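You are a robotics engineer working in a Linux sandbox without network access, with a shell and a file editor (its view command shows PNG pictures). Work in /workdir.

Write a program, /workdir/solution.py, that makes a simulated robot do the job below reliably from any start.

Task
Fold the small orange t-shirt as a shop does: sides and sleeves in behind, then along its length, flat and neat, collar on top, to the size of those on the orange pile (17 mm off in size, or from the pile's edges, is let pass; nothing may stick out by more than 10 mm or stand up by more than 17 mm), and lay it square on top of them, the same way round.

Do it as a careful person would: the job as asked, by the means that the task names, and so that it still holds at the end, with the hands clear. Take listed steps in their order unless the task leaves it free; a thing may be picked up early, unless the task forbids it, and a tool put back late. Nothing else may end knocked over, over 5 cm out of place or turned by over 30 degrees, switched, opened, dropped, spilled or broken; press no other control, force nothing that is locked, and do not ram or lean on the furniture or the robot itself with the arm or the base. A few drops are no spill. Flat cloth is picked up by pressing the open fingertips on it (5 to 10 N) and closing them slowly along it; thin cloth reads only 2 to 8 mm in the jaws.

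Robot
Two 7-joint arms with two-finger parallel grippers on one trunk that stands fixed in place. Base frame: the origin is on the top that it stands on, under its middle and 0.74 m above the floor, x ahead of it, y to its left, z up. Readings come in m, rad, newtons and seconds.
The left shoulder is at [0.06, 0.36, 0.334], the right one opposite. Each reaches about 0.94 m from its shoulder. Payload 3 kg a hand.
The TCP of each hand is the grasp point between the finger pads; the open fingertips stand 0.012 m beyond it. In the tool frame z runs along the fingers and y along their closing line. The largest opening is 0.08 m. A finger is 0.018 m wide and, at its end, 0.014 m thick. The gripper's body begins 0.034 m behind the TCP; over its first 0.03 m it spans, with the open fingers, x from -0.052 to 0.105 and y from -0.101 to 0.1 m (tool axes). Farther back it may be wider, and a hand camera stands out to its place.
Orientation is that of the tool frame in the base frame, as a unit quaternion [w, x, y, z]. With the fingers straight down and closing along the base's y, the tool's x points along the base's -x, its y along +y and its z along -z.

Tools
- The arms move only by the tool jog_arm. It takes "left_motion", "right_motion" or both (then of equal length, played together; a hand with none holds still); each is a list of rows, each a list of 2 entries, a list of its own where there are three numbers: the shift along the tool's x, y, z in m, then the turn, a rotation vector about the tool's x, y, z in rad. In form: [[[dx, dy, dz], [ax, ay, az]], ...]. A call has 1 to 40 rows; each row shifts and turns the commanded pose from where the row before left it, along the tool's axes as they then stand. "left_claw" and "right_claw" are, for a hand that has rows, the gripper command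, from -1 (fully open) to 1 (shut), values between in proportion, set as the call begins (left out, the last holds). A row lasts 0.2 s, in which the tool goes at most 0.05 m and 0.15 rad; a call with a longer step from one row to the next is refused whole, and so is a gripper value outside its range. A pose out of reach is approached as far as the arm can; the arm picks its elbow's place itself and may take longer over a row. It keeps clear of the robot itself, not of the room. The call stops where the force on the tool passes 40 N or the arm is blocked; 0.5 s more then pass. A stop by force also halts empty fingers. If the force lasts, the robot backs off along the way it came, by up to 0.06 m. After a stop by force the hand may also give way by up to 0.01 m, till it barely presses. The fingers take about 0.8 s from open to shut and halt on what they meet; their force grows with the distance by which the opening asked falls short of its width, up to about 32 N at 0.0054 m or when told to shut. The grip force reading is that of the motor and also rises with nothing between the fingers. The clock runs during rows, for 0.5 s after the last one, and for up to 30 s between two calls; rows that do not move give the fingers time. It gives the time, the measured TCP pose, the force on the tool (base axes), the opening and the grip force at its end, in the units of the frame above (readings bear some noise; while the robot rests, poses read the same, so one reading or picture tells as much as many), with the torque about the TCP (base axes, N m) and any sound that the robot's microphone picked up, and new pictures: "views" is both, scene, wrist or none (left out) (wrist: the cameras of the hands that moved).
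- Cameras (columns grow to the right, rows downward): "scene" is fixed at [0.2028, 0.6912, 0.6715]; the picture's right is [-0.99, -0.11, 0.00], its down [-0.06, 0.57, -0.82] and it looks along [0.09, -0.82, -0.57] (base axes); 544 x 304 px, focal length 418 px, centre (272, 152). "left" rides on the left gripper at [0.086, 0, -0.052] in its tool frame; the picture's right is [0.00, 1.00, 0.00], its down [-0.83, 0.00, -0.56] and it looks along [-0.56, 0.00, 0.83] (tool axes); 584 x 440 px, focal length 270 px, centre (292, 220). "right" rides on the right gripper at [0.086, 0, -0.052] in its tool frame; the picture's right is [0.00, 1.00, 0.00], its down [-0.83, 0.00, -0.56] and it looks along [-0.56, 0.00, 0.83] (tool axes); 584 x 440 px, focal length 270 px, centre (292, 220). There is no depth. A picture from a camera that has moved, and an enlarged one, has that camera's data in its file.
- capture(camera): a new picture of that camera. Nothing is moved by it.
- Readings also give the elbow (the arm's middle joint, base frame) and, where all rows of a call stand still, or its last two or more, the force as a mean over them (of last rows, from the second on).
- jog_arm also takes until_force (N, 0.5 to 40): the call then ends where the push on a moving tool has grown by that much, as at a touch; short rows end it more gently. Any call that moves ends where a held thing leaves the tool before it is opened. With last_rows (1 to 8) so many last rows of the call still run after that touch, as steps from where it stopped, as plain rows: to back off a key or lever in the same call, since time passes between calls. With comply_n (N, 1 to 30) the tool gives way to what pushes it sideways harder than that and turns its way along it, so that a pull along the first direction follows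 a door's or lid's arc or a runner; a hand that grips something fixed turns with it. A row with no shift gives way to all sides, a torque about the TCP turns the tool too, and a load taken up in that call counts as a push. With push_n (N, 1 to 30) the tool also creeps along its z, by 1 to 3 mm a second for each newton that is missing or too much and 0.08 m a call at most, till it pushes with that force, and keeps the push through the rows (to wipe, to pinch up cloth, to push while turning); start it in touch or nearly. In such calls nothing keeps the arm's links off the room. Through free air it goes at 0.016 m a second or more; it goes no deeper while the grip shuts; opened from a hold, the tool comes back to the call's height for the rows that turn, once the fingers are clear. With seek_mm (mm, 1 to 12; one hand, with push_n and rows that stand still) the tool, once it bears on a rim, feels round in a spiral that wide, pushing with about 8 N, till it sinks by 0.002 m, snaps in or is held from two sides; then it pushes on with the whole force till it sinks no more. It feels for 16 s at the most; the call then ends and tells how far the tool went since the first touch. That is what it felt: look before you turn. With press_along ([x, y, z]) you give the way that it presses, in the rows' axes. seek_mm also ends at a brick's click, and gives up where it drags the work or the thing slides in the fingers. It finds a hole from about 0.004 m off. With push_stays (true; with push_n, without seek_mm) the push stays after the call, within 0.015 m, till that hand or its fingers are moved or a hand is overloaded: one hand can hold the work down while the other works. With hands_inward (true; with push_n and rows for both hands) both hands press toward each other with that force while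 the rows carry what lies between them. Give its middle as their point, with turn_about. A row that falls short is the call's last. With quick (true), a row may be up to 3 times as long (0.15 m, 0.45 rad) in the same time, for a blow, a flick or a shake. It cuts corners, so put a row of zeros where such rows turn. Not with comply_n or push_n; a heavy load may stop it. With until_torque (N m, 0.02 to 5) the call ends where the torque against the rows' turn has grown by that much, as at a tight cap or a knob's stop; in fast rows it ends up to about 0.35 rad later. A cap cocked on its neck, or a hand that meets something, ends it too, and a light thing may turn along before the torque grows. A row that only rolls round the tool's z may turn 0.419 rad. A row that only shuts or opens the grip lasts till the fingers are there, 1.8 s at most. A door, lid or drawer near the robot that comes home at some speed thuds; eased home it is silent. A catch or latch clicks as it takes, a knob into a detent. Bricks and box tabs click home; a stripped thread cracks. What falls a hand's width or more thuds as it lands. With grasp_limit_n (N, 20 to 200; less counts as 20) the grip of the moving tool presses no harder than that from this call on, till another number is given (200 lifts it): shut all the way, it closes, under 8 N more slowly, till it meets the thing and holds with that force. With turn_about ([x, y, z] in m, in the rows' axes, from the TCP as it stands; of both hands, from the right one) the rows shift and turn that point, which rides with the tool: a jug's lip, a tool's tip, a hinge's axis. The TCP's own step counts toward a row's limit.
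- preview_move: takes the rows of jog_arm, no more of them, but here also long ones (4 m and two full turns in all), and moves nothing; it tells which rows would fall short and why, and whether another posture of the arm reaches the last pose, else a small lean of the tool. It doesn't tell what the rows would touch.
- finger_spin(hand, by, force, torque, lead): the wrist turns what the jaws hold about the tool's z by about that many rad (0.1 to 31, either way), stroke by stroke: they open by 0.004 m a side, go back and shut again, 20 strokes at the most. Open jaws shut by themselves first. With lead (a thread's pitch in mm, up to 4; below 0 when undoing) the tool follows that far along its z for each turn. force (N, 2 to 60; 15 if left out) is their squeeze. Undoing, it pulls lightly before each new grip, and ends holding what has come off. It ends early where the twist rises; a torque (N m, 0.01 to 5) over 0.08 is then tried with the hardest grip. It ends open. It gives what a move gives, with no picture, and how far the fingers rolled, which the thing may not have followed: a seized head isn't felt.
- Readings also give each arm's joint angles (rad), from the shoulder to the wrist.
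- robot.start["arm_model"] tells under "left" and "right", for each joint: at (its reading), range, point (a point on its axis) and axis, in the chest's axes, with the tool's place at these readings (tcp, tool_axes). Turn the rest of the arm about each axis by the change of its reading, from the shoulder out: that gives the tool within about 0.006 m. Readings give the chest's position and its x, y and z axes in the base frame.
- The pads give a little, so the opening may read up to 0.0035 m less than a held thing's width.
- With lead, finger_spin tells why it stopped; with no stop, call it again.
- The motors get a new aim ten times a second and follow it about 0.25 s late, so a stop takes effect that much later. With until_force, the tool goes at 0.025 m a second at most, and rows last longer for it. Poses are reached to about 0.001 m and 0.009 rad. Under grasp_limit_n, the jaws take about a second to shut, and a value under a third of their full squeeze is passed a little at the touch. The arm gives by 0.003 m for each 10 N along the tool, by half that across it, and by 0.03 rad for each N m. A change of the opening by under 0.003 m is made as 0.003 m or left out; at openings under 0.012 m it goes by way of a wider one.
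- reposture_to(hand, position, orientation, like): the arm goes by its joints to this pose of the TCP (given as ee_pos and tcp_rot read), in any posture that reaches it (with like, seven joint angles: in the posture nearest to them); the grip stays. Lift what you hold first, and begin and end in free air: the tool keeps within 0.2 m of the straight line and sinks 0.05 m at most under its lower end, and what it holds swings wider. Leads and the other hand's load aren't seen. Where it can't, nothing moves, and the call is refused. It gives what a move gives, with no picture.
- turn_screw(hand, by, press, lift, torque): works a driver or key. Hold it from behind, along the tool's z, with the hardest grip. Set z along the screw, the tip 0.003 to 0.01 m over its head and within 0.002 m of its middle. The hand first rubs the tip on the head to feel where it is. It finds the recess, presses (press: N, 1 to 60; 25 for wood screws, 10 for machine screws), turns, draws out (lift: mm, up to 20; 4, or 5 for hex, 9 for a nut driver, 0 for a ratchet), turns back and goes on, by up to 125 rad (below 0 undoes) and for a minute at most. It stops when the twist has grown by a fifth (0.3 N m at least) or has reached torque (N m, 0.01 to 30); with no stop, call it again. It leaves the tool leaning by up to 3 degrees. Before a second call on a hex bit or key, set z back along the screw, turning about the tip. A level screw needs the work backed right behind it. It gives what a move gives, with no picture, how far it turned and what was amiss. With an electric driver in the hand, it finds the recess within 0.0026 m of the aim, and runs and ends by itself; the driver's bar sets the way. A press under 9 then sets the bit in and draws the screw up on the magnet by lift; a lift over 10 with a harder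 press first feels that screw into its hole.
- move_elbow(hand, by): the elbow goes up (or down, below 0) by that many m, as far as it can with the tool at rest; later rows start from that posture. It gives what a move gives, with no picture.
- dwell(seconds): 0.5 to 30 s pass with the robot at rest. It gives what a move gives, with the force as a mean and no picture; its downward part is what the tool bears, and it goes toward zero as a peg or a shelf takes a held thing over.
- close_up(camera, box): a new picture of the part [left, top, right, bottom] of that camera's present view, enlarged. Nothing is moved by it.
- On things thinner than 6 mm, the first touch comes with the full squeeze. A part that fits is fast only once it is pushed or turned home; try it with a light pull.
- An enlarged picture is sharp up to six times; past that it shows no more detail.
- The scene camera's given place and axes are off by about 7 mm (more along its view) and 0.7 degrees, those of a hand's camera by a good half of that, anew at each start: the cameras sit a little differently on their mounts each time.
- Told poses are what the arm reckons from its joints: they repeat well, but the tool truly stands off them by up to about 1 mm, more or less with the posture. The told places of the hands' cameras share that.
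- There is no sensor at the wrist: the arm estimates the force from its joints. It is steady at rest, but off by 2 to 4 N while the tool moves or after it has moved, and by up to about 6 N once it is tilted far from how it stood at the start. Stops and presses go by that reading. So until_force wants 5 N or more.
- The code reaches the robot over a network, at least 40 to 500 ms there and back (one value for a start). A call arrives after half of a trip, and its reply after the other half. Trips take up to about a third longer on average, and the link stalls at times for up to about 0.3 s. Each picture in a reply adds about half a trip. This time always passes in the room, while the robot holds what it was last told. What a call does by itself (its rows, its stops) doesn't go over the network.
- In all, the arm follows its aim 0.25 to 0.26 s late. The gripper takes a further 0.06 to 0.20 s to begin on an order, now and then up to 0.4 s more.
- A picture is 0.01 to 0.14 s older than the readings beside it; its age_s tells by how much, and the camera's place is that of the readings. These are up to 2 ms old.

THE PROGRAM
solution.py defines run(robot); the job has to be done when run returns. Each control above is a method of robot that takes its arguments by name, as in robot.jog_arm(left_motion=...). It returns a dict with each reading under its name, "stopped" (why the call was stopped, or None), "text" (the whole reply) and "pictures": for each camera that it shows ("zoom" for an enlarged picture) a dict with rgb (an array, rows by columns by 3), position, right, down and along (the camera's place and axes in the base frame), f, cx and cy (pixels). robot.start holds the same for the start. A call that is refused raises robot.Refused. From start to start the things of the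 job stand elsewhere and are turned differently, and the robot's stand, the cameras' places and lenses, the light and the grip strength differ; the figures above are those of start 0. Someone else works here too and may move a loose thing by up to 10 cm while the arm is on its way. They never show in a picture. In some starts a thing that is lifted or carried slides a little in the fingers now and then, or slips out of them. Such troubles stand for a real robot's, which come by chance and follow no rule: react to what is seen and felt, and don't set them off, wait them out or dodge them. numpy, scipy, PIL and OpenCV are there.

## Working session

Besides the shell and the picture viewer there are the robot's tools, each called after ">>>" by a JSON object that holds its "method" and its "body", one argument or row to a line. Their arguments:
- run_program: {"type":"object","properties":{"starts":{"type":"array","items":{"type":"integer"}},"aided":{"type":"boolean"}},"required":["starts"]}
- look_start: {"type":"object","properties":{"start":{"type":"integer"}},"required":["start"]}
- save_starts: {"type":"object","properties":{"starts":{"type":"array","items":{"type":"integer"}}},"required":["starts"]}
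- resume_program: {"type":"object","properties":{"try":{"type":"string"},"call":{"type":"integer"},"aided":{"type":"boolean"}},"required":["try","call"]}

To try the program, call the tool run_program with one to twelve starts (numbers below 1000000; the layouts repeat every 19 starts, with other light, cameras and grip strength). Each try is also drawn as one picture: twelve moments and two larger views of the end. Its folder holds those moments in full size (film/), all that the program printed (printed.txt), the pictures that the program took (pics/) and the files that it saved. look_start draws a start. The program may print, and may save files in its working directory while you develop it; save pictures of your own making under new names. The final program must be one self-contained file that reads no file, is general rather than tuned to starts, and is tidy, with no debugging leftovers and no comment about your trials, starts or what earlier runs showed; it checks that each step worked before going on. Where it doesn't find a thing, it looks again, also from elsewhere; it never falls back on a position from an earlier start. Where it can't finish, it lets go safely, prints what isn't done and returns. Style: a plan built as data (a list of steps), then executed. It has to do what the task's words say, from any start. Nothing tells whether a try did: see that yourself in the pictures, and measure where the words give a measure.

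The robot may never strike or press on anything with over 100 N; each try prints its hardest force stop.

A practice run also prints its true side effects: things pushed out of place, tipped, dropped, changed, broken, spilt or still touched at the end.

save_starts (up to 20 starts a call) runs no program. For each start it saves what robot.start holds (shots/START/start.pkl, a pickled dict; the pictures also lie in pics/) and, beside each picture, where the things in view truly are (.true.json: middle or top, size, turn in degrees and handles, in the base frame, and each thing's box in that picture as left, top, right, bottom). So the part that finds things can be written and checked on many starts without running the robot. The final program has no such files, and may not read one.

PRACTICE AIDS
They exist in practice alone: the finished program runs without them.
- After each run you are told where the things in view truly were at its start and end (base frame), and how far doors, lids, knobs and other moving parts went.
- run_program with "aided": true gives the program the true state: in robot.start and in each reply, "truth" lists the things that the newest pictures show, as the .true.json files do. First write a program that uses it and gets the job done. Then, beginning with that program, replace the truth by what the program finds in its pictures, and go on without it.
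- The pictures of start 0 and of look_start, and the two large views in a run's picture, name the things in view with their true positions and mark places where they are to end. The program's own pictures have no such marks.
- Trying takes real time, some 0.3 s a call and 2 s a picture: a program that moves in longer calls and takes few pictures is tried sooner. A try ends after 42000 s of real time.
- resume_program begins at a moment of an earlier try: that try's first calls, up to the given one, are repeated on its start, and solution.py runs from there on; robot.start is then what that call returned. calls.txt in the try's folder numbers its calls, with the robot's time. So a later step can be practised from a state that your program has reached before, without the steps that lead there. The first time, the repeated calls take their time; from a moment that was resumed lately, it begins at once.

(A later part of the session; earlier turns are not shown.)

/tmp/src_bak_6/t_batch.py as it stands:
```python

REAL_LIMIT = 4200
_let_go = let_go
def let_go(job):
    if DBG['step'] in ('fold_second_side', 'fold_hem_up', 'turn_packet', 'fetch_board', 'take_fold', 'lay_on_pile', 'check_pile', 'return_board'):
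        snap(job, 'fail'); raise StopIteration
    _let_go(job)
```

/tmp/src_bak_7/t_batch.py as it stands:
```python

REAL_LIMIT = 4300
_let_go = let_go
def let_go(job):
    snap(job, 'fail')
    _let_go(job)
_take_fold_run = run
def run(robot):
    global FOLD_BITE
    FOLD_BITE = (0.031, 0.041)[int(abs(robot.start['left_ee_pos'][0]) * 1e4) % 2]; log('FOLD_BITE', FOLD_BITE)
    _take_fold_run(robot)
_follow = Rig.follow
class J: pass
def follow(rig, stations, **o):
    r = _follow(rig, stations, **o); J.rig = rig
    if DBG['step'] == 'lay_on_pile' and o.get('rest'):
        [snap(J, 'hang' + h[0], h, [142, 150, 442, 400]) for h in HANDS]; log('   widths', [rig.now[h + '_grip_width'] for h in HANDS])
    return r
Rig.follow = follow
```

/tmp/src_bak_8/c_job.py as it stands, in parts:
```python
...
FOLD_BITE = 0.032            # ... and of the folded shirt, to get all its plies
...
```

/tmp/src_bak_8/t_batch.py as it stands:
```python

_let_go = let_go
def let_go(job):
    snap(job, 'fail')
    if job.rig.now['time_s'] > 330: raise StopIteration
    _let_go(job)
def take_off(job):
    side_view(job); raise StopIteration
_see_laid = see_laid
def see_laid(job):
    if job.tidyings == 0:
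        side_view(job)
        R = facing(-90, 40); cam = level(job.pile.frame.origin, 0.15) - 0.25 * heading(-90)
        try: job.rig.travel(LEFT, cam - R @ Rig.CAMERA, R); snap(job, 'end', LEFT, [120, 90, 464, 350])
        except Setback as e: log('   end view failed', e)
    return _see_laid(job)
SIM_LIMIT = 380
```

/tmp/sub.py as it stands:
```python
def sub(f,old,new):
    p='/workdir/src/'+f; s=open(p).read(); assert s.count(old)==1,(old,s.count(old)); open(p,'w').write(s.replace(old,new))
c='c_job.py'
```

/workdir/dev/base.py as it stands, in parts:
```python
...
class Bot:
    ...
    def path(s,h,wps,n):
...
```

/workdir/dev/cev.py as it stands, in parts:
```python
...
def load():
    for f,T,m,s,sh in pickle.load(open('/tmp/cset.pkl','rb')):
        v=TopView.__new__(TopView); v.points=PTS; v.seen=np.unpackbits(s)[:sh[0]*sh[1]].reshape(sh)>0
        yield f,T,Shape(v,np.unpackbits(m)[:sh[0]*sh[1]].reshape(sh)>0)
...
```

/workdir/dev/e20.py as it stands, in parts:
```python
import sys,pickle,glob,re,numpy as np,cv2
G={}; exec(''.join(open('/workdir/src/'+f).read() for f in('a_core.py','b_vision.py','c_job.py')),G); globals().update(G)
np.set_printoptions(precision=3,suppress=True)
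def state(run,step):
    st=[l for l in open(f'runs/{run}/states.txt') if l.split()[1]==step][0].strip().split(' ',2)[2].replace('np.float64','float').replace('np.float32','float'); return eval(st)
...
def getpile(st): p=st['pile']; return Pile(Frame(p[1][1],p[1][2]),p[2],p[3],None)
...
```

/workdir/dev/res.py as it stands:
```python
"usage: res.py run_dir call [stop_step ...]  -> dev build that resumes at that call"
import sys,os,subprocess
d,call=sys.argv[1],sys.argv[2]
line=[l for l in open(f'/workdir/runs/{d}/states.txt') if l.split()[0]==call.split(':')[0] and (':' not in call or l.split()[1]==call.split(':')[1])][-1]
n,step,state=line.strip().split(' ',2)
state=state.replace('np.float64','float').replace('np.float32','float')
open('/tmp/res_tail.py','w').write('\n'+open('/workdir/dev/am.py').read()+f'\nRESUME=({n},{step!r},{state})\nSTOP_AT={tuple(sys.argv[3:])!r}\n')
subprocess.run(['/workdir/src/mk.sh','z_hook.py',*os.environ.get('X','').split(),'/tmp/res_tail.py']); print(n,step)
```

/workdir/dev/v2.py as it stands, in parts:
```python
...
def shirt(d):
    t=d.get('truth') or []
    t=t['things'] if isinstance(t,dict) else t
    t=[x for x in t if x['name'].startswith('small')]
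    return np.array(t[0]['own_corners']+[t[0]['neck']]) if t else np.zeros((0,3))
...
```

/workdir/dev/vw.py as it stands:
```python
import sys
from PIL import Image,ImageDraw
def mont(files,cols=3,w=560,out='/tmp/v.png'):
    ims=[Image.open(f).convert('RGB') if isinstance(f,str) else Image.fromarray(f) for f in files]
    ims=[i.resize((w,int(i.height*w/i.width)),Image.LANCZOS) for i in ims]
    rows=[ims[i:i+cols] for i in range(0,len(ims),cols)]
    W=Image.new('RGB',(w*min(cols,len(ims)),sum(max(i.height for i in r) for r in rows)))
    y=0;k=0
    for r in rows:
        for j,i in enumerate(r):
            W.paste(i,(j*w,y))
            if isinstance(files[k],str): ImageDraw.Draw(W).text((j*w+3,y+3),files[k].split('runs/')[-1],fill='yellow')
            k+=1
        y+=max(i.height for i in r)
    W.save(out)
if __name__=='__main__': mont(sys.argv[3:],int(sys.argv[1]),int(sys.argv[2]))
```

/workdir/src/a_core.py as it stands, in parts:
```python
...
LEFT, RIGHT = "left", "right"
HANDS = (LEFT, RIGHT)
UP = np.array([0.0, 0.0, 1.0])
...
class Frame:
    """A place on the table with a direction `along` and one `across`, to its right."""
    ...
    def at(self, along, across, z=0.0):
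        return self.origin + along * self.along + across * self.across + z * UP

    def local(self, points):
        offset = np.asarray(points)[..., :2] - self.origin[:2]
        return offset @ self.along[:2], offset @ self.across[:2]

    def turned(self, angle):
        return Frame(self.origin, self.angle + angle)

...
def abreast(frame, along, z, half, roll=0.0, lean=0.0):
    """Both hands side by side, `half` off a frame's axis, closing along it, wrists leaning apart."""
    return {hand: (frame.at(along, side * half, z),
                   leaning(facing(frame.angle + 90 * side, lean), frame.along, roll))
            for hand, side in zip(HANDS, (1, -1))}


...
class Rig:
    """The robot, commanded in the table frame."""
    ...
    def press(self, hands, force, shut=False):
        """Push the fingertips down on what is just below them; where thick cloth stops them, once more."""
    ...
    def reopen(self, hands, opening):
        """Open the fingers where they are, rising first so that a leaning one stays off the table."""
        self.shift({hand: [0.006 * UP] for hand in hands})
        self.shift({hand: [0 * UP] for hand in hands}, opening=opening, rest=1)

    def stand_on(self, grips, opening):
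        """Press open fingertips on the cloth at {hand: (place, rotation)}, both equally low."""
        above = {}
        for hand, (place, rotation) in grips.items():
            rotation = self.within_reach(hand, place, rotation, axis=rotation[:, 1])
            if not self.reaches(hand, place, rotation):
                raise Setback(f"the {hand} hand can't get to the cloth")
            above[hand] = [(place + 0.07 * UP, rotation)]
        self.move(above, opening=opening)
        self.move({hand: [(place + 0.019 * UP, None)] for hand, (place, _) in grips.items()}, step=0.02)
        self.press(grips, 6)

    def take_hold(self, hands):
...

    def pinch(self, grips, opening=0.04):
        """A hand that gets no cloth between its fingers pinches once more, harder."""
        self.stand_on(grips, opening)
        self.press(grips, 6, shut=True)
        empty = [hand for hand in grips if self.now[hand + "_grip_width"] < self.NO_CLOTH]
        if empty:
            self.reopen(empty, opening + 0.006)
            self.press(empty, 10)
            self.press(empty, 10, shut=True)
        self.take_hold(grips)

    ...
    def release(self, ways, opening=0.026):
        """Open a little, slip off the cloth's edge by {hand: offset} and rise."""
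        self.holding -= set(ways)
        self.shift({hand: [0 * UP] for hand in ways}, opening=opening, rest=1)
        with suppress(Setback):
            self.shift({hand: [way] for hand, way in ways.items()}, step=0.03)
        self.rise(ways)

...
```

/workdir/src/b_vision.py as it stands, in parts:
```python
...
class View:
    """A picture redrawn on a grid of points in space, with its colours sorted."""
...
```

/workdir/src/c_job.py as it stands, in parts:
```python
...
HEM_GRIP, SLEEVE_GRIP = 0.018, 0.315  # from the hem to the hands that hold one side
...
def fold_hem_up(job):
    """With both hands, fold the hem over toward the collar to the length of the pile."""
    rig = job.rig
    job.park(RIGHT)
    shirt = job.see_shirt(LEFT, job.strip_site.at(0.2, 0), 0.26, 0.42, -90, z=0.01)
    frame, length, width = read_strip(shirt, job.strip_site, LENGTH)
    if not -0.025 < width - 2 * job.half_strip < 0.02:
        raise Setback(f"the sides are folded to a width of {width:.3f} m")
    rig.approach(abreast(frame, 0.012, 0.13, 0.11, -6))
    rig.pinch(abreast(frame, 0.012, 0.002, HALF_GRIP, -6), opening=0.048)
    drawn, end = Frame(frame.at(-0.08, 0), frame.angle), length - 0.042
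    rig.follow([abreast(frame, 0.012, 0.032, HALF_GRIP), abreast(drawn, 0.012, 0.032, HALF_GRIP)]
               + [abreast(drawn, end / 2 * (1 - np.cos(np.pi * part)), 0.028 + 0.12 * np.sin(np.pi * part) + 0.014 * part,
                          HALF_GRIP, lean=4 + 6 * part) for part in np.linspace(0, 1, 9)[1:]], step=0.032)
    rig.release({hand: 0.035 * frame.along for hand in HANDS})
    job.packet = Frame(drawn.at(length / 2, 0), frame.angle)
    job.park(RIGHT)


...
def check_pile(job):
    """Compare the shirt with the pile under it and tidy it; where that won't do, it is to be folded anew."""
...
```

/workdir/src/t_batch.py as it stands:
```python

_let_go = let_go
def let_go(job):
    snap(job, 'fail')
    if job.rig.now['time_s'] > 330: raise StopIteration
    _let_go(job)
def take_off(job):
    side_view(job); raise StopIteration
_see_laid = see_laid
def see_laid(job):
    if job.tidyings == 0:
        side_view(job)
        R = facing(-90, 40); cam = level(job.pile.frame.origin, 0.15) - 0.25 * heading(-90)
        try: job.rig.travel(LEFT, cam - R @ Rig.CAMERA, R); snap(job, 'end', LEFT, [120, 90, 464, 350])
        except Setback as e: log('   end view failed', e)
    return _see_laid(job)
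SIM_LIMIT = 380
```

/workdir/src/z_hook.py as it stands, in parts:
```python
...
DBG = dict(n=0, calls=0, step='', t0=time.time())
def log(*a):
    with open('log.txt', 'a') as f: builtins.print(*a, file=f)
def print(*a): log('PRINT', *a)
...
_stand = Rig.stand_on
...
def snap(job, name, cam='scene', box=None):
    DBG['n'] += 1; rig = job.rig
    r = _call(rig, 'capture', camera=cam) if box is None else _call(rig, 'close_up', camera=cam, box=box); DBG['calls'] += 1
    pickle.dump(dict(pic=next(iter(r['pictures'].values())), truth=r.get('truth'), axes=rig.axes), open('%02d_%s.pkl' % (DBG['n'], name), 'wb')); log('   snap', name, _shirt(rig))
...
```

View /tmp/v.png

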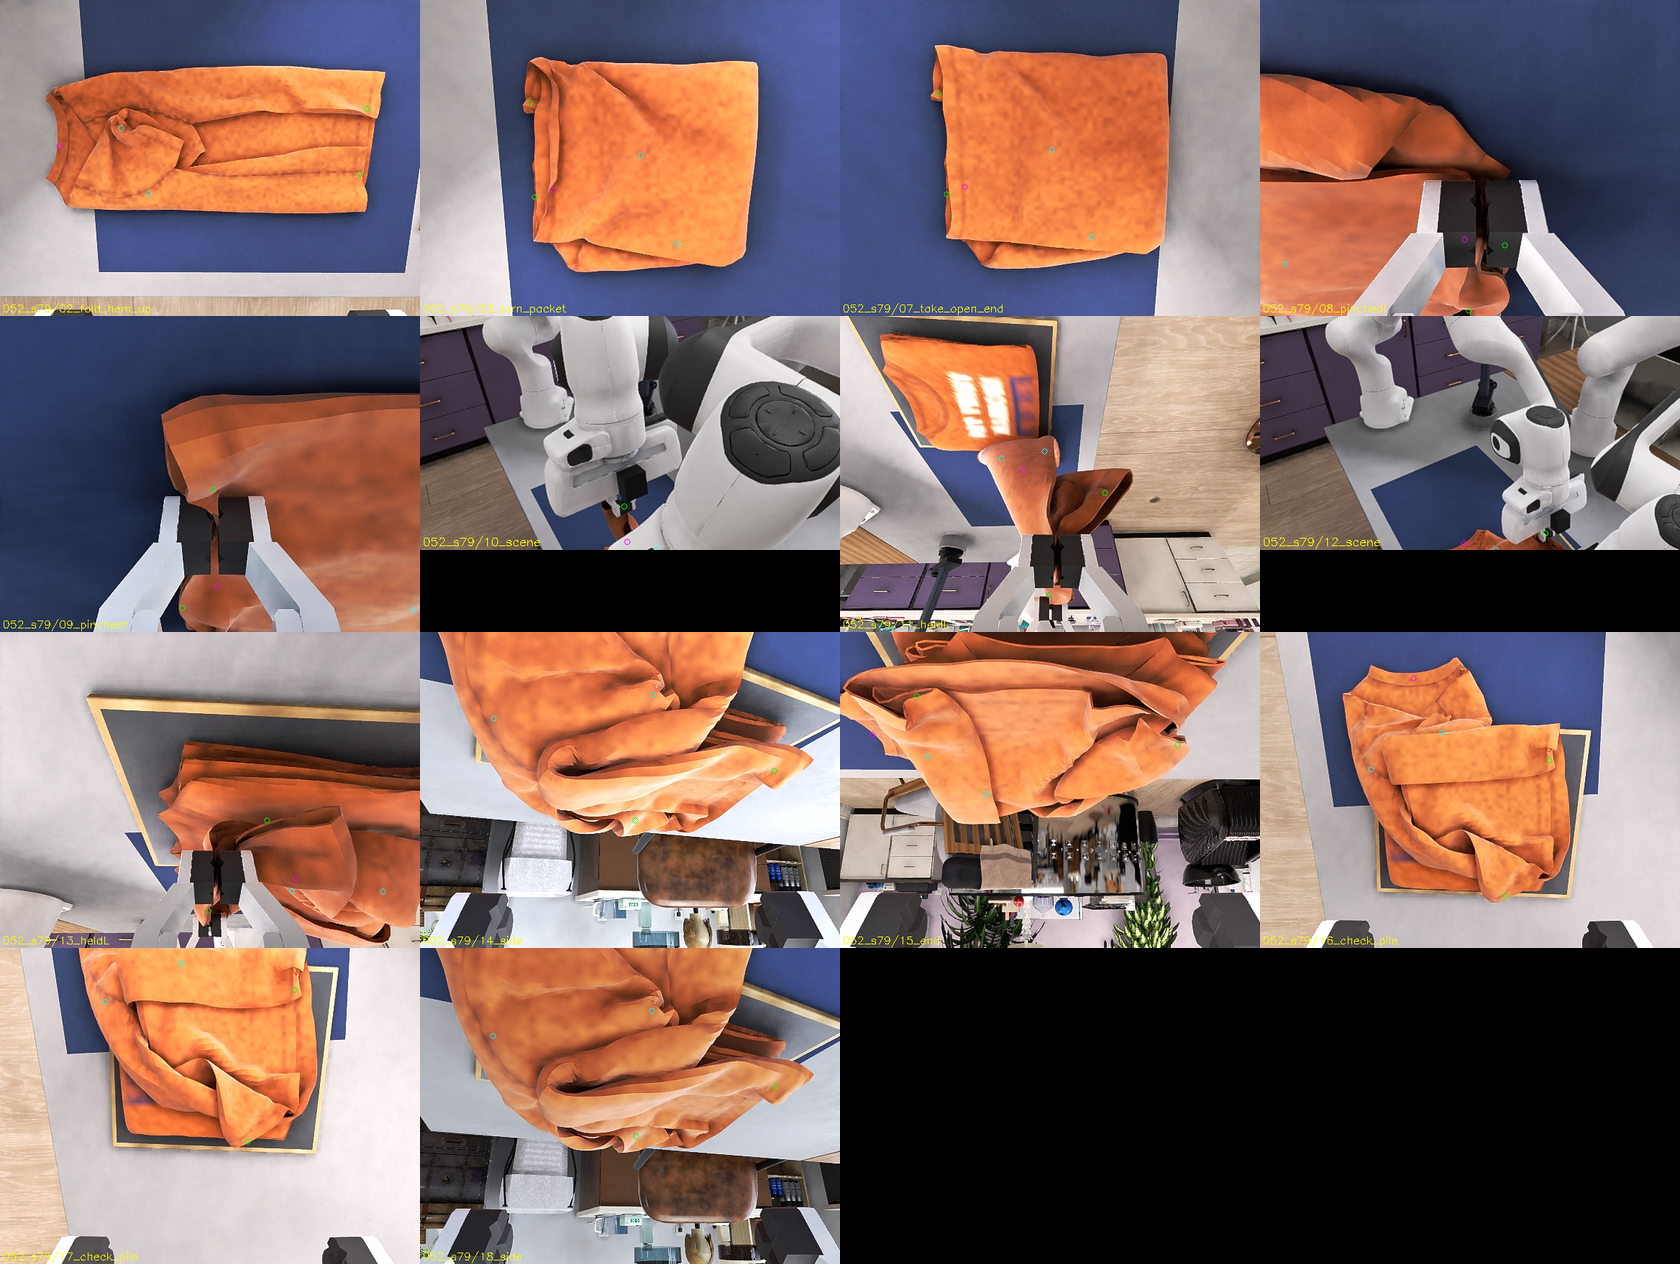

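```bash
cd /workdir; cp src/c_job.py /tmp/c_job_B.py; cp /tmp/src_bak_8/c_job.py src/c_job.py; cat > dev/e25.py <<'E'
import sys; sys.path.insert(0,'/workdir/dev'); from e20 import *
def own(f):
    d=pickle.load(open(f,'rb')); t=d['truth']; t=t['things'] if isinstance(t,dict) else t
    x=[x for x in t if x['name'].startswith('small')][0]; return np.array(x['own_corners']+[x['neck']])@d['axes'],x['top_z']
for run in sys.argv[1:]:
    run=run.split('/')[-1]
    try: st=state(run,'check_pile')
    except IndexError: continue
    pile=getpile(st); L=[l for l in open(f'runs/{run}/log.txt') if 'strip' in l and 'STEP' not in l][-3:]
    frs=[[float(x) for x in re.findall(r'-?\d+\.\d*',l)] for l in L]; print(run,' hem1 hem2 | sleeve1 sleeve2 | neck   (along, toward first fold) mm')
    for name,fr,sg,sub in (('fold_hem_up',frs[0],1,0),('turn_packet',frs[1],1,0),('take_fold',frs[2],1,0),('check_pile',None,-1,0)):
        fs=sorted(glob.glob(f'runs/{run}/*{name}.pkl')); P,z=own(fs[0 if fr is None else -1]); F=Frame(pile.frame.at(-pile.length/2,0),pile.frame.angle) if fr is None else Frame(fr[:3],fr[3])
        a,c=F.local(P); c=c*sg
        if name=='fold_hem_up': order=[0,1,2,3,4] if c[0]>c[1] else [1,0,3,2,4]; so=order[:2]+([2,3] if P[2,2]<P[3,2] else [3,2])+[4]
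        print('  ',name.ljust(12),'  '.join('%4d %4d'%(a[k]*1000,c[k]*1000) for k in so),' top %d'%(z*1000-(48 if fr is None else 0)),'' if fr is None else '  size %d x %d'%(fr[4]*1000,fr[5]*1000))
E
python3 dev/e25.py runs/051_*
```

```text
051_start79  hem1 hem2 | sleeve1 sleeve2 | neck   (along, toward first fold) mm
   fold_hem_up     7   47     9  -24   292  -64   336   43   418   -5  top 31   size 431 x 168
   turn_packet   212   59   214  -19    62  -63   104   41   189   -9  top 43   size 217 x 172
   take_fold     217   58   218  -17    67  -65   107   41   193   -7  top 34   size 222 x 172
   check_pile    207   80   209  -66    92  -66   147   27   216  -18  top 40 
051_start80  hem1 hem2 | sleeve1 sleeve2 | neck   (along, toward first fold) mm
   fold_hem_up     0   51    10   -7   295  -52   324   56   421   -4  top 30   size 429 x 164
   turn_packet   224   51   211  -14    68  -53    99   59   194   -3  top 40   size 217 x 163
   take_fold     218   57   210  -10    68  -55    94   58   192    0  top 35   size 214 x 166
   check_pile    201   87   198  -40   101  -51   114   64   206   10  top 35 
051_start84  hem1 hem2 | sleeve1 sleeve2 | neck   (along, toward first fold) mm
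   fold_hem_up    -4   43    15   -8   299  -42   339   54   421    4  top 38   size 432 x 169
   turn_packet   226   32   207  -19    78  -41   104   66   189   22  top 38   size 228 x 185
   take_fold     223   36   206  -18    78  -45    99   65   186   24  top 35   size 224 x 185
   check_pile    205   42   197  -47   106  -45   120   62   208   26  top 33 
051_start85  hem1 hem2 | sleeve1 sleeve2 | neck   (along, toward first fold) mm
   fold_hem_up    -5   37    32    6   304  -65   348   56   423    5  top 43   size 433 x 163
   turn_packet   224   48   153  -53    71  -67   122   58   192    3  top 44   size 216 x 160
   take_fold     223   45   152  -55    73  -70   120   58   190    7  top 39   size 213 x 165
   check_pile    200  103   190  -67   120  -78   169   28   224  -10  top 38 
051_start86  hem1 hem2 | sleeve1 sleeve2 | neck   (along, toward first fold) mm
   fold_hem_up     7   25    19    4   299  -55   336   67   423   -1  top 36   size 427 x 167
   turn_packet   216   39   175  -61    75  -57   106   68   195    4  top 37   size 212 x 164
   take_fold     218   43   175  -63    76  -55   109   69   196    2  top 34   size 212 x 164
   check_pile    205   53   182  -42   114  -52   137   64   216    4  top 38 
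051_start87  hem1 hem2 | sleeve1 sleeve2 | neck   (along, toward first fold) mm
   fold_hem_up    25   35    -3  -61   286  -52   318    7   412   -2  top 58   size 417 x 166
   turn_packet   175   42   211  -55    76  -52   103   15   204   -7  top 45   size 214 x 178
   take_fold     177   34   209  -57    78  -57   102   12   202   -8  top 40   size 211 x 181
   check_pile    166   41   166  -93   121  -50   138   -3   227   -1  top 36 
051_start90  hem1 hem2 | sleeve1 sleeve2 | neck   (along, toward first fold) mm
   fold_hem_up    -1   31    15    9   295  -50   340   63   419    3  top 42   size 427 x 160
   turn_packet   220   44   202   11    64  -52   110   60   187    0  top 35   size 213 x 165
   take_fold     225   46   203   10    65  -54   112   59   186    0  top 32   size 214 x 167
   check_pile    215   77   200  -27    98  -58   149   55   215   -1  top 38 
051_start91  hem1 hem2 | sleeve1 sleeve2 | neck   (along, toward first fold) mm
   fold_hem_up   -16   49     8   15   284  -67   325   64   414   -5  top 37   size 418 x 148
   turn_packet   178   57   202   17    48  -73    82   66   177   -9  top 42   size 205 x 152
   take_fold     195   47   206   16    51  -75    87   65   180   -9  top 40   size 208 x 152
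   check_pile    208   85   204  -12    73  -77   114   62   201  -19  top 36 
051_start92  hem1 hem2 | sleeve1 sleeve2 | neck   (along, toward first fold) mm
   fold_hem_up    10   19    13  -13   299  -52   319   70   421  -13  top 31   size 430 x 166
   turn_packet   216   11   215  -11    76  -49    86   77   194   -1  top 36   size 219 x 167
   take_fold     219   13   217  -11    78  -50    87   77   196    0  top 33   size 221 x 167
   check_pile    214   81   213  -64   103  -54   122   75   215  -13  top 35 
051_start94  hem1 hem2 | sleeve1 sleeve2 | neck   (along, toward first fold) mm
   fold_hem_up     5   26     3  -17   294  -56   320   47   419   -5  top 34   size 427 x 171
   turn_packet   208   12   212  -30    75  -53    91   51   192    9  top 36   size 212 x 182
   take_fold     208   10   211  -33    78  -55    92   51   191    9  top 33   size 213 x 182
   check_pile    195   44   182  -70   131  -36   126   46   218    8  top 37 
```

```bash
cd /workdir; python3 - <<'E'
exec(open('/tmp/sub.py').read())
sub(c,"((LEFT, HEM_GRIP, 15, 0.028, 0.009), (RIGHT, SLEEVE_GRIP, 30, 0.042, 0.008))","((LEFT, HEM_GRIP, 15, 0.028, 0.026), (RIGHT, SLEEVE_GRIP, 30, 0.04, 0.0))")
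sub(c,"rig.release({hand: 0.022 * site.across for hand in HANDS})","rig.release({LEFT: 0.022 * site.across, RIGHT: 0.032 * site.across})")
sub(c,"not -0.028 < width - job.pile.width","not -0.04 < width - job.pile.width")
sub(c,'''    rig.pinch(abreast(frame, 0.012, 0.002, HALF_GRIP, -6), opening=0.048)
    drawn, end = Frame(frame.at(-0.08, 0), frame.angle), length - 0.042
    rig.follow([abreast(frame, 0.012, 0.032, HALF_GRIP), abreast(drawn, 0.012, 0.032, HALF_GRIP)]
               + [abreast(drawn, end / 2 * (1 - np.cos(np.pi * part)), 0.028 + 0.12 * np.sin(np.pi * part) + 0.014 * part,
                          HALF_GRIP, lean=4 + 6 * part) for part in np.linspace(0, 1, 9)[1:]], step=0.032)
''','''    half = 0.064
    rig.pinch(abreast(frame, 0.012, 0.002, half, -6, 6), opening=0.048)
    drawn, end = Frame(frame.at(-0.08, 0), frame.angle), length - 0.044
    over = drawn.turned(1)
    rig.follow([abreast(frame, 0.012, 0.032, half, lean=6), abreast(drawn, 0.012, 0.032, half, lean=6)]
               + [abreast(over, end / 2 * (1 - np.cos(np.pi * part)), 0.028 + 0.12 * np.sin(np.pi * part) + 0.014 * part,
                          half, lean=8 + 4 * part) for part in np.linspace(0, 1, 9)[1:]], step=0.032)
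''')
E
cat > src/t_b.py <<'E'

def let_go(job):
    snap(job, 'fail'); raise StopIteration
def tuck_in(job, *a): raise StopIteration
pat_down = tuck_in
_follow = Rig.follow
class J: pass
def follow(rig, stations, **o):
    J.rig = rig; r = _follow(rig, stations, **o)
    if DBG['step'] == 'lay_on_pile' and o.get('rest'):
        for h in HANDS: snap(J, 'held' + h[0], h, [150, 40, 434, 300])
    return r
Rig.follow = follow
E
X="t_batch.py t_b.py" python3 dev/res.py 051_start79 90:take_free_side return_board
```

```text
90 take_free_side
```

>>> {"method": "resume_program", "body": {
  "try": "051_start79",
  "call": 90,
  "aided": true
}}

```text
start 79: the program ran to its end; ended at 340 s after 77 calls; force stops 0; side effects: none; picture: runs/053_start79/film.png
truly, at the start (base frame, m): small orange t-shirt middle [0.41, 0.063, 0.022], its own corners (two of the hem, then the upper outer ends) [[0.465, 0.068, 0.003], [0.404, 0.059, 0.002], [0.401, 0.133, 0.001], [0.411, -0.06, 0.002]], the middle of its top edge [0.355, 0.046, 0.002], 21% lying open; folded orange t-shirt middle [0.593, 0.224, 0.037], turned 37.0 degrees; folded orange t-shirt middle [0.588, 0.234, 0.016], turned 35.0 degrees; shirt board middle [0.586, 0.225, 0.003], turned 36.0 degrees
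truly, at the end (base frame, m): small orange t-shirt middle [0.604, 0.228, 0.063], its own corners (two of the hem, then the upper outer ends) [[0.497, 0.247, 0.051], [0.607, 0.352, 0.053], [0.552, 0.282, 0.062], [0.636, 0.269, 0.077]], the middle of its top edge [0.511, 0.292, 0.049], 27% lying open; folded orange t-shirt middle [0.599, 0.22, 0.037], turned 41.0 degrees; folded orange t-shirt middle [0.593, 0.227, 0.016], turned 38.0 degrees; shirt board middle [0.592, 0.221, 0.003], turned 40.0 degrees
```

```bash
cd /workdir; r=$(ls runs | tail -1); grep "touch\|strip\|laid\|PRINT\|Error" runs/$r/log.txt | cut -c1-200; python3 dev/e25.py $r; python3 dev/e23.py $r; cp /tmp/v.png /tmp/v1.png; python3 dev/v2.py 4 440 runs/$r/*held*.pkl runs/$r/*_side.pkl runs/$r/*end.pkl; python3 -c "
from PIL import Image
a,b=Image.open('/tmp/v1.png'),Image.open('/tmp/v.png'); W=Image.new('RGB',(max(a.width,b.width),a.height+b.height)); W.paste(a,(0,0)); W.paste(b,(0,a.height)); W.save('/tmp/v.png')"
```

```text
   touch 99 ('l', array([ 0.442, -0.332,  0.018]), 0.0022, [-1.1, 1.2, 6.2]) ('r', array([ 0.162, -0.315,  0.015]), 0.0028, [-0.8, -1.1, 5.8]) gap 0.281
   strip [ 0.486 -0.261  0.   ] 181.3 [0.433 0.164]
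   touch 113 ('l', array([ 0.473, -0.198,  0.018]), 0.0048, [-0.6, -1.5, 6.2]) ('r', array([ 0.476, -0.325,  0.016]), 0.0032, [0.2, -0.4, 5.5]) gap 0.126
   strip [ 0.356 -0.262  0.   ] 184.0 [0.219 0.165]
   touch 133 ('l', array([ 0.843, -0.255,  0.015]), 0.0798, [1.3, 0.4, 3.4]) gap 0.883
   strip [ 0.268 -0.122  0.   ] 274.2 [0.219 0.166]
   touch 147 ('l', array([ 0.339, -0.125,  0.021]), 0.0022, [-1.6, 1.3, 4.6]) ('r', array([ 0.199, -0.134,  0.02 ]), 0.0043, [-1.2, 0.8, 6.1]) gap 0.141
   laid [-0.003  0.013] [ 0.013 -0.003  0.091  0.018] summit [0.018 0.064] 0.097 up True pile [ 0.579 -0.271  0.   ] 87 [0.228 0.188]
053_start79  hem1 hem2 | sleeve1 sleeve2 | neck   (along, toward first fold) mm
   fold_hem_up     6   34    13   -5   297  -60   333   38   421   -2  top 35   size 433 x 164
   turn_packet   216   36   208   -9    76  -58   108   44   198    6  top 45   size 219 x 165
   take_fold     218   37   210   -9    79  -58   110   46   200    8  top 37   size 219 x 166
   check_pile    205   58   210  -93   128  -60   194   -6   229   17  top 46 
```

View /tmp/v.png

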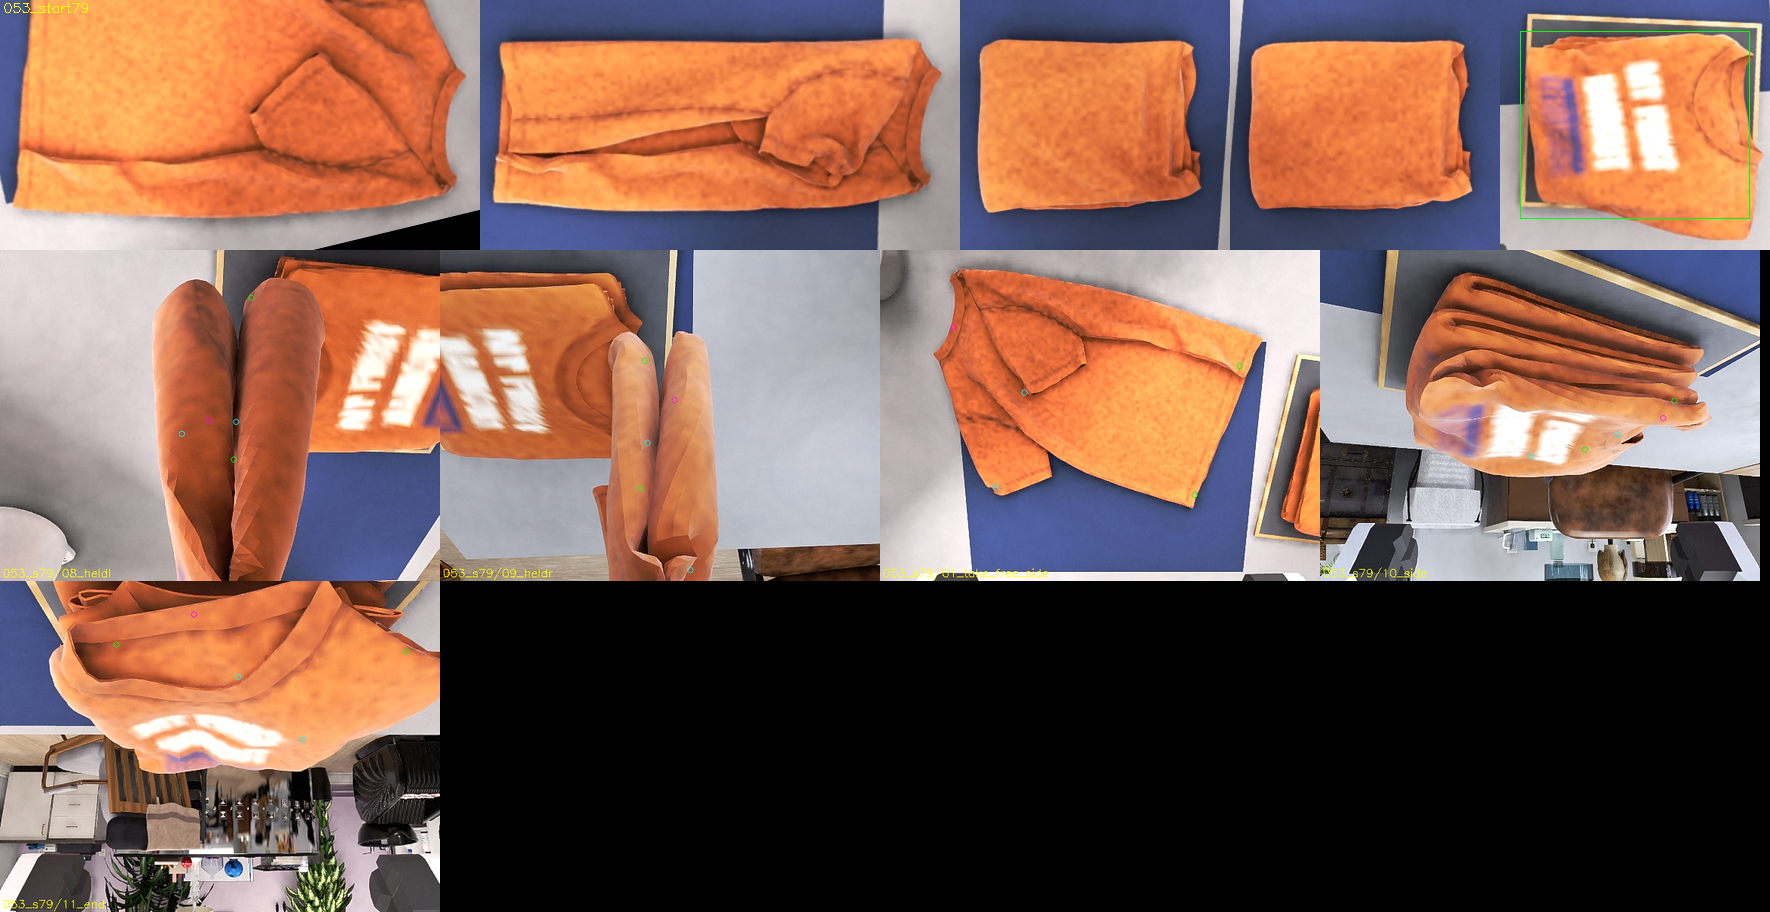

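```bash
cd /workdir; for d in runs/049* runs/050* runs/051* runs/053*; do awk -v n=${d#runs/} '/STEP take_fold/{f=1} f&&/strip/{s=$0} f&&/pinch/{p=$0} f&&/touch/{t=$0} /STEP lay_on_pile/{w=$0;f=0} /laid/&&!done{done=1; gsub(/ +/," ",s); sub(/.*\] [0-9.]+ /,"",s); match(p,/z0[0-9.]+/); z1=substr(p,RSTART,RLENGTH); p=substr(p,RSTART+8); match(p,/z0[0-9.]+/); z2=substr(p,RSTART,RLENGTH); sub(/.*real [0-9]+/,"",w); l=$0; sub(/up .*/,"",l); gsub(/ +/," ",l); print n,s,z1,z2,w,l}' $d/log.txt; done; grep -A12 "take_fold" runs/053_start79/poses.txt | head -9 | cut -c1-250
```

```text
049_start38 [0.216 0.17 ] z0.0213 z0.0196  ('l', 0.0023) ('r', 0.004)  laid [-0.003 0.003] [-0.006 -0.006 0.08 0.027] summit [-0.108 -0.048] 0.119 pile [ 0.553 -0.1 0. ] 104 [0.232 0.191]
049_start45 [0.217 0.172] z0.0220 z0.0210  ('l', 0.0029) ('r', 0.0032)  laid [-0.002 0.005] [0.064 0.013 0.086 0.032] summit [-0.104 0.006] 0.119 pile [ 0.594 -0.074 0. ] 75 [0.226 0.189]
049_start52 [0.214 0.174] z0.0229 z0.0209  ('l', 0.0051) ('r', 0.0046)  laid [-0.004 0.004] [ 0.008 -0.004 0.036 0.01 ] summit [-0.104 -0.036] 0.119 pile [ 0.566 -0.16 0. ] 110 [0.226 0.186]
050_start62 [0.207 0.174] z0.0243 z0.0213  ('l', 0.0056) ('r', 0.0048)  laid [-0.007 0.012] [ 0.031 0. 0.075 -0.001] summit [0.048 0.056] 0.082 
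051_start79 [0.222 0.172] z0.0245 z0.0210  ('l', 0.0048) ('r', 0.0049)  laid [ 0. -0.004] [0.064 0.003 0.067 0.01 ] summit [0.012 0.064] 0.091 
051_start80 [0.214 0.166] z0.0235 z0.0218  ('l', 0.0051) ('r', 0.0064)  laid [ 0.009 -0. ] [ 0.066 0.005 0.002 -0.005] summit [-0.018 0.046] 0.082 
051_start84 [0.224 0.185] z0.0231 z0.0213  ('l', 0.0062) ('r', 0.0078)  laid [ 0.006 -0.009] [0.021 0.002 0.011 0.003] summit [-0.074 0.014] 0.086 
051_start85 [0.213 0.165] z0.0238 z0.0205  ('l', 0.0048) ('r', 0.0048)  laid [-0.002 0.004] [0.062 0.019 0.059 0.014] summit [-0.072 -0.05 ] 0.085 
051_start86 [0.212 0.164] z0.0212 z0.0231  ('l', 0.0065) ('r', 0.0061)  laid [0. 0.001] [ 0.005 -0.003 0.008 -0.002] summit [-0.022 0.046] 0.084 
051_start87 [0.211 0.181] z0.0229 z0.0230  ('l', 0.0044) ('r', 0.0056)  laid [0.01 0.006] [-0. 0.002 0.031 0.01 ] summit [-0.062 0.06 ] 0.082 
051_start90 [0.214 0.167] z0.0219 z0.0208  ('l', 0.0074) ('r', 0.0063)  laid [-0.003 0.002] [0.063 0.001 0.056 0.001] summit [0.036 0.06 ] 0.084 
051_start91 [0.208 0.152] z0.0235 z0.0237  ('l', 0.0057) ('r', 0.004)  laid [-0.002 -0.008] [ 0.082 0.011 0.042 -0. ] summit [-0.084 0. ] 0.072 
051_start92 [0.221 0.167] z0.0237 z0.0217  ('l', 0.0056) ('r', 0.005)  laid [-0.001 -0.004] [0.059 0.005 0.06 0.01 ] summit [-0.078 -0.04 ] 0.086 
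051_start94 [0.213 0.182] z0.0234 z0.0231  ('l', 0.0059) ('r', 0.0066)  laid [0.004 0.004] [0.048 0.009 0.02 0.008] summit [0.032 0.054] 0.078 
053_start79 [0.219 0.166] z0.0242 z0.0221  ('l', 0.0022) ('r', 0.0043)  laid [-0.003 0.013] [ 0.013 -0.003 0.091 0.018] summit [0.018 0.064] 0.097 
140 take_fold reposture_to L [ 0.323 -0.232  0.238] [ 0.57 -0.12  0.04  2.48  0.5   0.93  1.06] w 0.0798 F [-0.3  0.5  2.5] R [ 0.03 -0.6   0.3 ] [-0.14 -0.45  0.03  2.62  0.02  0.97 -0.56] w 0.0798 F [ 0.   0.8 -2.2]
141 take_fold close_up L [ 0.323 -0.232  0.238] [ 0.57 -0.12  0.04  2.48  0.5   0.93  1.06] w 0.0798 F [-0.3  0.5  2.5] R [ 0.03 -0.6   0.3 ] [-0.14 -0.45  0.03  2.62  0.02  0.97 -0.56] w 0.0798 F [ 0.   0.8 -2.2]
142 take_fold reposture_to L [ 0.369 -0.114  0.14 ] [ 0.58 -0.23 -0.01  2.94  0.04  0.42 -1.76] w 0.0798 F [-1.1 -0.2  1.2] R [ 0.03 -0.6   0.3 ] [-0.14 -0.45  0.03  2.62  0.01  0.97 -0.56] w 0.0798 F [ 0.   0.8 -2.2]
143 take_fold reposture_to L [ 0.369 -0.114  0.14 ] [ 0.58 -0.23 -0.01  2.94  0.04  0.42 -1.75] w 0.0798 F [-1.3 -0.2  1.2] R [ 0.167 -0.129  0.14 ] [ 1.1   0.    0.12  2.65 -0.22  0.55  0.56] w 0.0798 F [-0.5  0.  -0.3]
144 take_fold jog_arm L [ 0.339 -0.123  0.076] [ 2.08 -0.79 -1.78  2.8  -1.51  0.74 -0.64] w 0.0488 F [-1.3  0.2  3.3] R [ 0.198 -0.134  0.077] [ 1.16  0.24  0.01  2.55 -0.3   0.41  0.58] w 0.0488 F [-0.8  0.2 -0.3]
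145 take_fold jog_arm L [ 0.34  -0.125  0.025] [ 2.26 -0.87 -2.02  2.72 -1.72  0.72 -0.52] w 0.0488 F [-2.2  1.7  2.9] R [ 0.198 -0.134  0.025] [ 1.19  0.4  -0.04  2.51 -0.37  0.28  0.65] w 0.0488 F [-1.1  1.1  0.9]
146 take_fold jog_arm L [ 0.34  -0.125  0.024] [ 2.26 -0.87 -2.03  2.72 -1.72  0.72 -0.52] w 0.0488 F [-1.9  1.1  2.8] R [ 0.198 -0.134  0.022] [ 1.19  0.41 -0.04  2.51 -0.38  0.28  0.65] w 0.0488 F [-0.3  1.5  0. ]
147 take_fold jog_arm L [ 0.339 -0.125  0.021] [ 2.28 -0.88 -2.04  2.72 -1.74  0.72 -0.51] w 0.0022 F [-1.6  1.3  4.6] R [ 0.199 -0.134  0.02 ] [ 1.19  0.42 -0.05  2.51 -0.38  0.27  0.66] w 0.0043 F [-1.2  0.8  6.1]
148 lay_on_pile jog_arm L [ 0.659 -0.136  0.303] [ 1.69 -1.14 -1.35  2.07 -0.9   1.58 -1.75] w 0.0022 F [0.3 0.3 0.4] R [ 0.516 -0.131  0.301] [ 0.88  0.56  0.18  1.41 -0.18  1.01  0.38] w 0.0042 F [-0.5 -1.1 -0.4]
```

```bash
cd /workdir; python3 - <<'E'
exec(open('/tmp/sub.py').read())
a='a_core.py'
sub(a,'''    def pinch(self, grips, opening=0.04):
        """A hand that gets no cloth between its fingers pinches once more, harder."""
        self.stand_on(grips, opening)
        self.press(grips, 6, shut=True)
        empty = [hand for hand in grips if self.now[hand + "_grip_width"] < self.NO_CLOTH]
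        if empty:
            self.reopen(empty, opening + 0.006)
            self.press(empty, 10)
            self.press(empty, 10, shut=True)
''','''    def pinch(self, grips, opening=0.04, force=6, enough=NO_CLOTH):
        """A hand that does not get enough cloth between its fingers pinches once more, wider and harder."""
        self.stand_on(grips, opening, force)
        self.press(grips, force, shut=True)
        short = [hand for hand in grips if self.now[hand + "_grip_width"] < enough]
        if short:
            self.reopen(short, opening + 0.008)
            self.press(short, 10)
            self.press(short, 10, shut=True)
''')
sub(a,"def stand_on(self, grips, opening):","def stand_on(self, grips, opening, force=6):")
sub(a,"        self.press(grips, 6)\n","        self.press(grips, force)\n")
sub('z_hook.py',"def stand_on(self, grips, opening):\n    _stand(self, grips, opening)","def stand_on(self, grips, *a):\n    _stand(self, grips, *a)")
sub(c,"FOLD_BITE = 0.032 ","FOLD_BITE = 0.039 ")
sub(c,"    opening = FOLD_BITE + 0.017\n","    opening = FOLD_BITE + 0.012\n")
sub(c,"0.006, HALF_GRIP, 7), opening)","0.006, HALF_GRIP, 7), opening, force=9, enough=0.0042)")
sub(c,"end = FOLD_BITE + 0.004 - job","end = FOLD_BITE + 0.003 - job")
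E
X="t_batch.py t_b.py" python3 dev/res.py 053_start79 139:take_fold return_board
cat > dev/ex.sh <<'E'
cd /workdir; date; r=$(ls runs | tail -1); grep "touch\|strip\|laid\|PRINT\|Error\|note" runs/$r/log.txt | cut -c1-200; python3 dev/e26.py $r
E
cat > dev/e26.py <<'E'
import sys; sys.path.insert(0,'/workdir/dev'); from e20 import *
from vw import mont; import v2
run=sys.argv[1]; st=state(run,'check_pile'); pile=getpile(st)
def ortho(P,fr,z,a0,a1,h=0.14,g=0.0007):
    ac,al=np.meshgrid(np.arange(-h,h,g),np.arange(a0,a1,g),indexing='ij')
    return View(P,fr.at(al[...,None],ac[...,None])+z*UP).rgb.copy()
ims=[v2.raw(f) for k in('fold_hem_up','take_fold') for f in sorted(glob.glob(f'runs/{run}/*{k}.pkl'))]
fs=sorted(glob.glob(f'runs/{run}/*check_pile.pkl'))
for f in fs[:2]:
    P,d=pic(f,st); im=ortho(P,pile.frame,0.066,-0.14,0.14); q=lambda a,b:(int(200+a/0.0007),int(200+b/0.0007))
    cv2.rectangle(im,q(-pile.length/2,-pile.width/2),q(pile.length/2,pile.width/2),(0,255,0),1); ims.append(im)
a,c=pile.frame.local(v2.shirt(d)@d['axes']); print('own',np.round(np.c_[a+pile.length/2,-c]*1000).astype(int).tolist(),'top',[x['top_z'] for x in (d['truth']['things'] if isinstance(d['truth'],dict) else d['truth']) if x['name'].startswith('small')])
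ims+=[v2.raw(f) for k in('heldl','heldr','[0-9]_side','[0-9]_end') for f in sorted(glob.glob(f'runs/{run}/*{k}.pkl'))[:1]]
mont(ims,4,400)
E
```

```text
139 take_fold
```

>>> {"method": "resume_program", "body": {
  "try": "053_start79",
  "call": 139,
  "aided": true
}}

```text
start 79: the program ran to its end; ended at 338 s after 28 calls; force stops 0; side effects: none; picture: runs/054_start79/film.png
truly, at the start (base frame, m): small orange t-shirt middle [0.41, 0.063, 0.022], its own corners (two of the hem, then the upper outer ends) [[0.465, 0.068, 0.003], [0.404, 0.059, 0.002], [0.401, 0.133, 0.001], [0.411, -0.06, 0.002]], the middle of its top edge [0.355, 0.046, 0.002], 21% lying open; folded orange t-shirt middle [0.593, 0.224, 0.037], turned 37.0 degrees; folded orange t-shirt middle [0.588, 0.234, 0.016], turned 35.0 degrees; shirt board middle [0.586, 0.225, 0.003], turned 36.0 degrees
truly, at the end (base frame, m): small orange t-shirt middle [0.605, 0.219, 0.065], its own corners (two of the hem, then the upper outer ends) [[0.515, 0.261, 0.051], [0.569, 0.295, 0.056], [0.539, 0.228, 0.07], [0.643, 0.254, 0.082]], the middle of its top edge [0.52, 0.299, 0.048], 24% lying open; folded orange t-shirt middle [0.599, 0.22, 0.037], turned 41.0 degrees; folded orange t-shirt middle [0.593, 0.227, 0.016], turned 38.0 degrees; shirt board middle [0.592, 0.221, 0.003], turned 40.0 degrees
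```

```bash
bash /workdir/dev/ex.sh
```

```text
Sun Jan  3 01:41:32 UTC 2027
   strip [ 0.268 -0.122  0.   ] 274.2 [0.219 0.166]
   touch 147 ('l', array([ 0.34 , -0.131,  0.022]), 0.0046, [-1.8, 0.6, 8.2]) ('r', array([ 0.199, -0.142,  0.017]), 0.0046, [-0.2, -1.4, 8.3]) gap 0.141
   laid [-0.005  0.01 ] [-0.016 -0.004  0.04  -0.005] summit [0.014 0.04 ] 0.101 up True pile [ 0.579 -0.271  0.   ] 87 [0.228 0.188]
own [[204, 36], [193, -27], [163, 40], [113, -55], [229, 6]] top [0.095]
```

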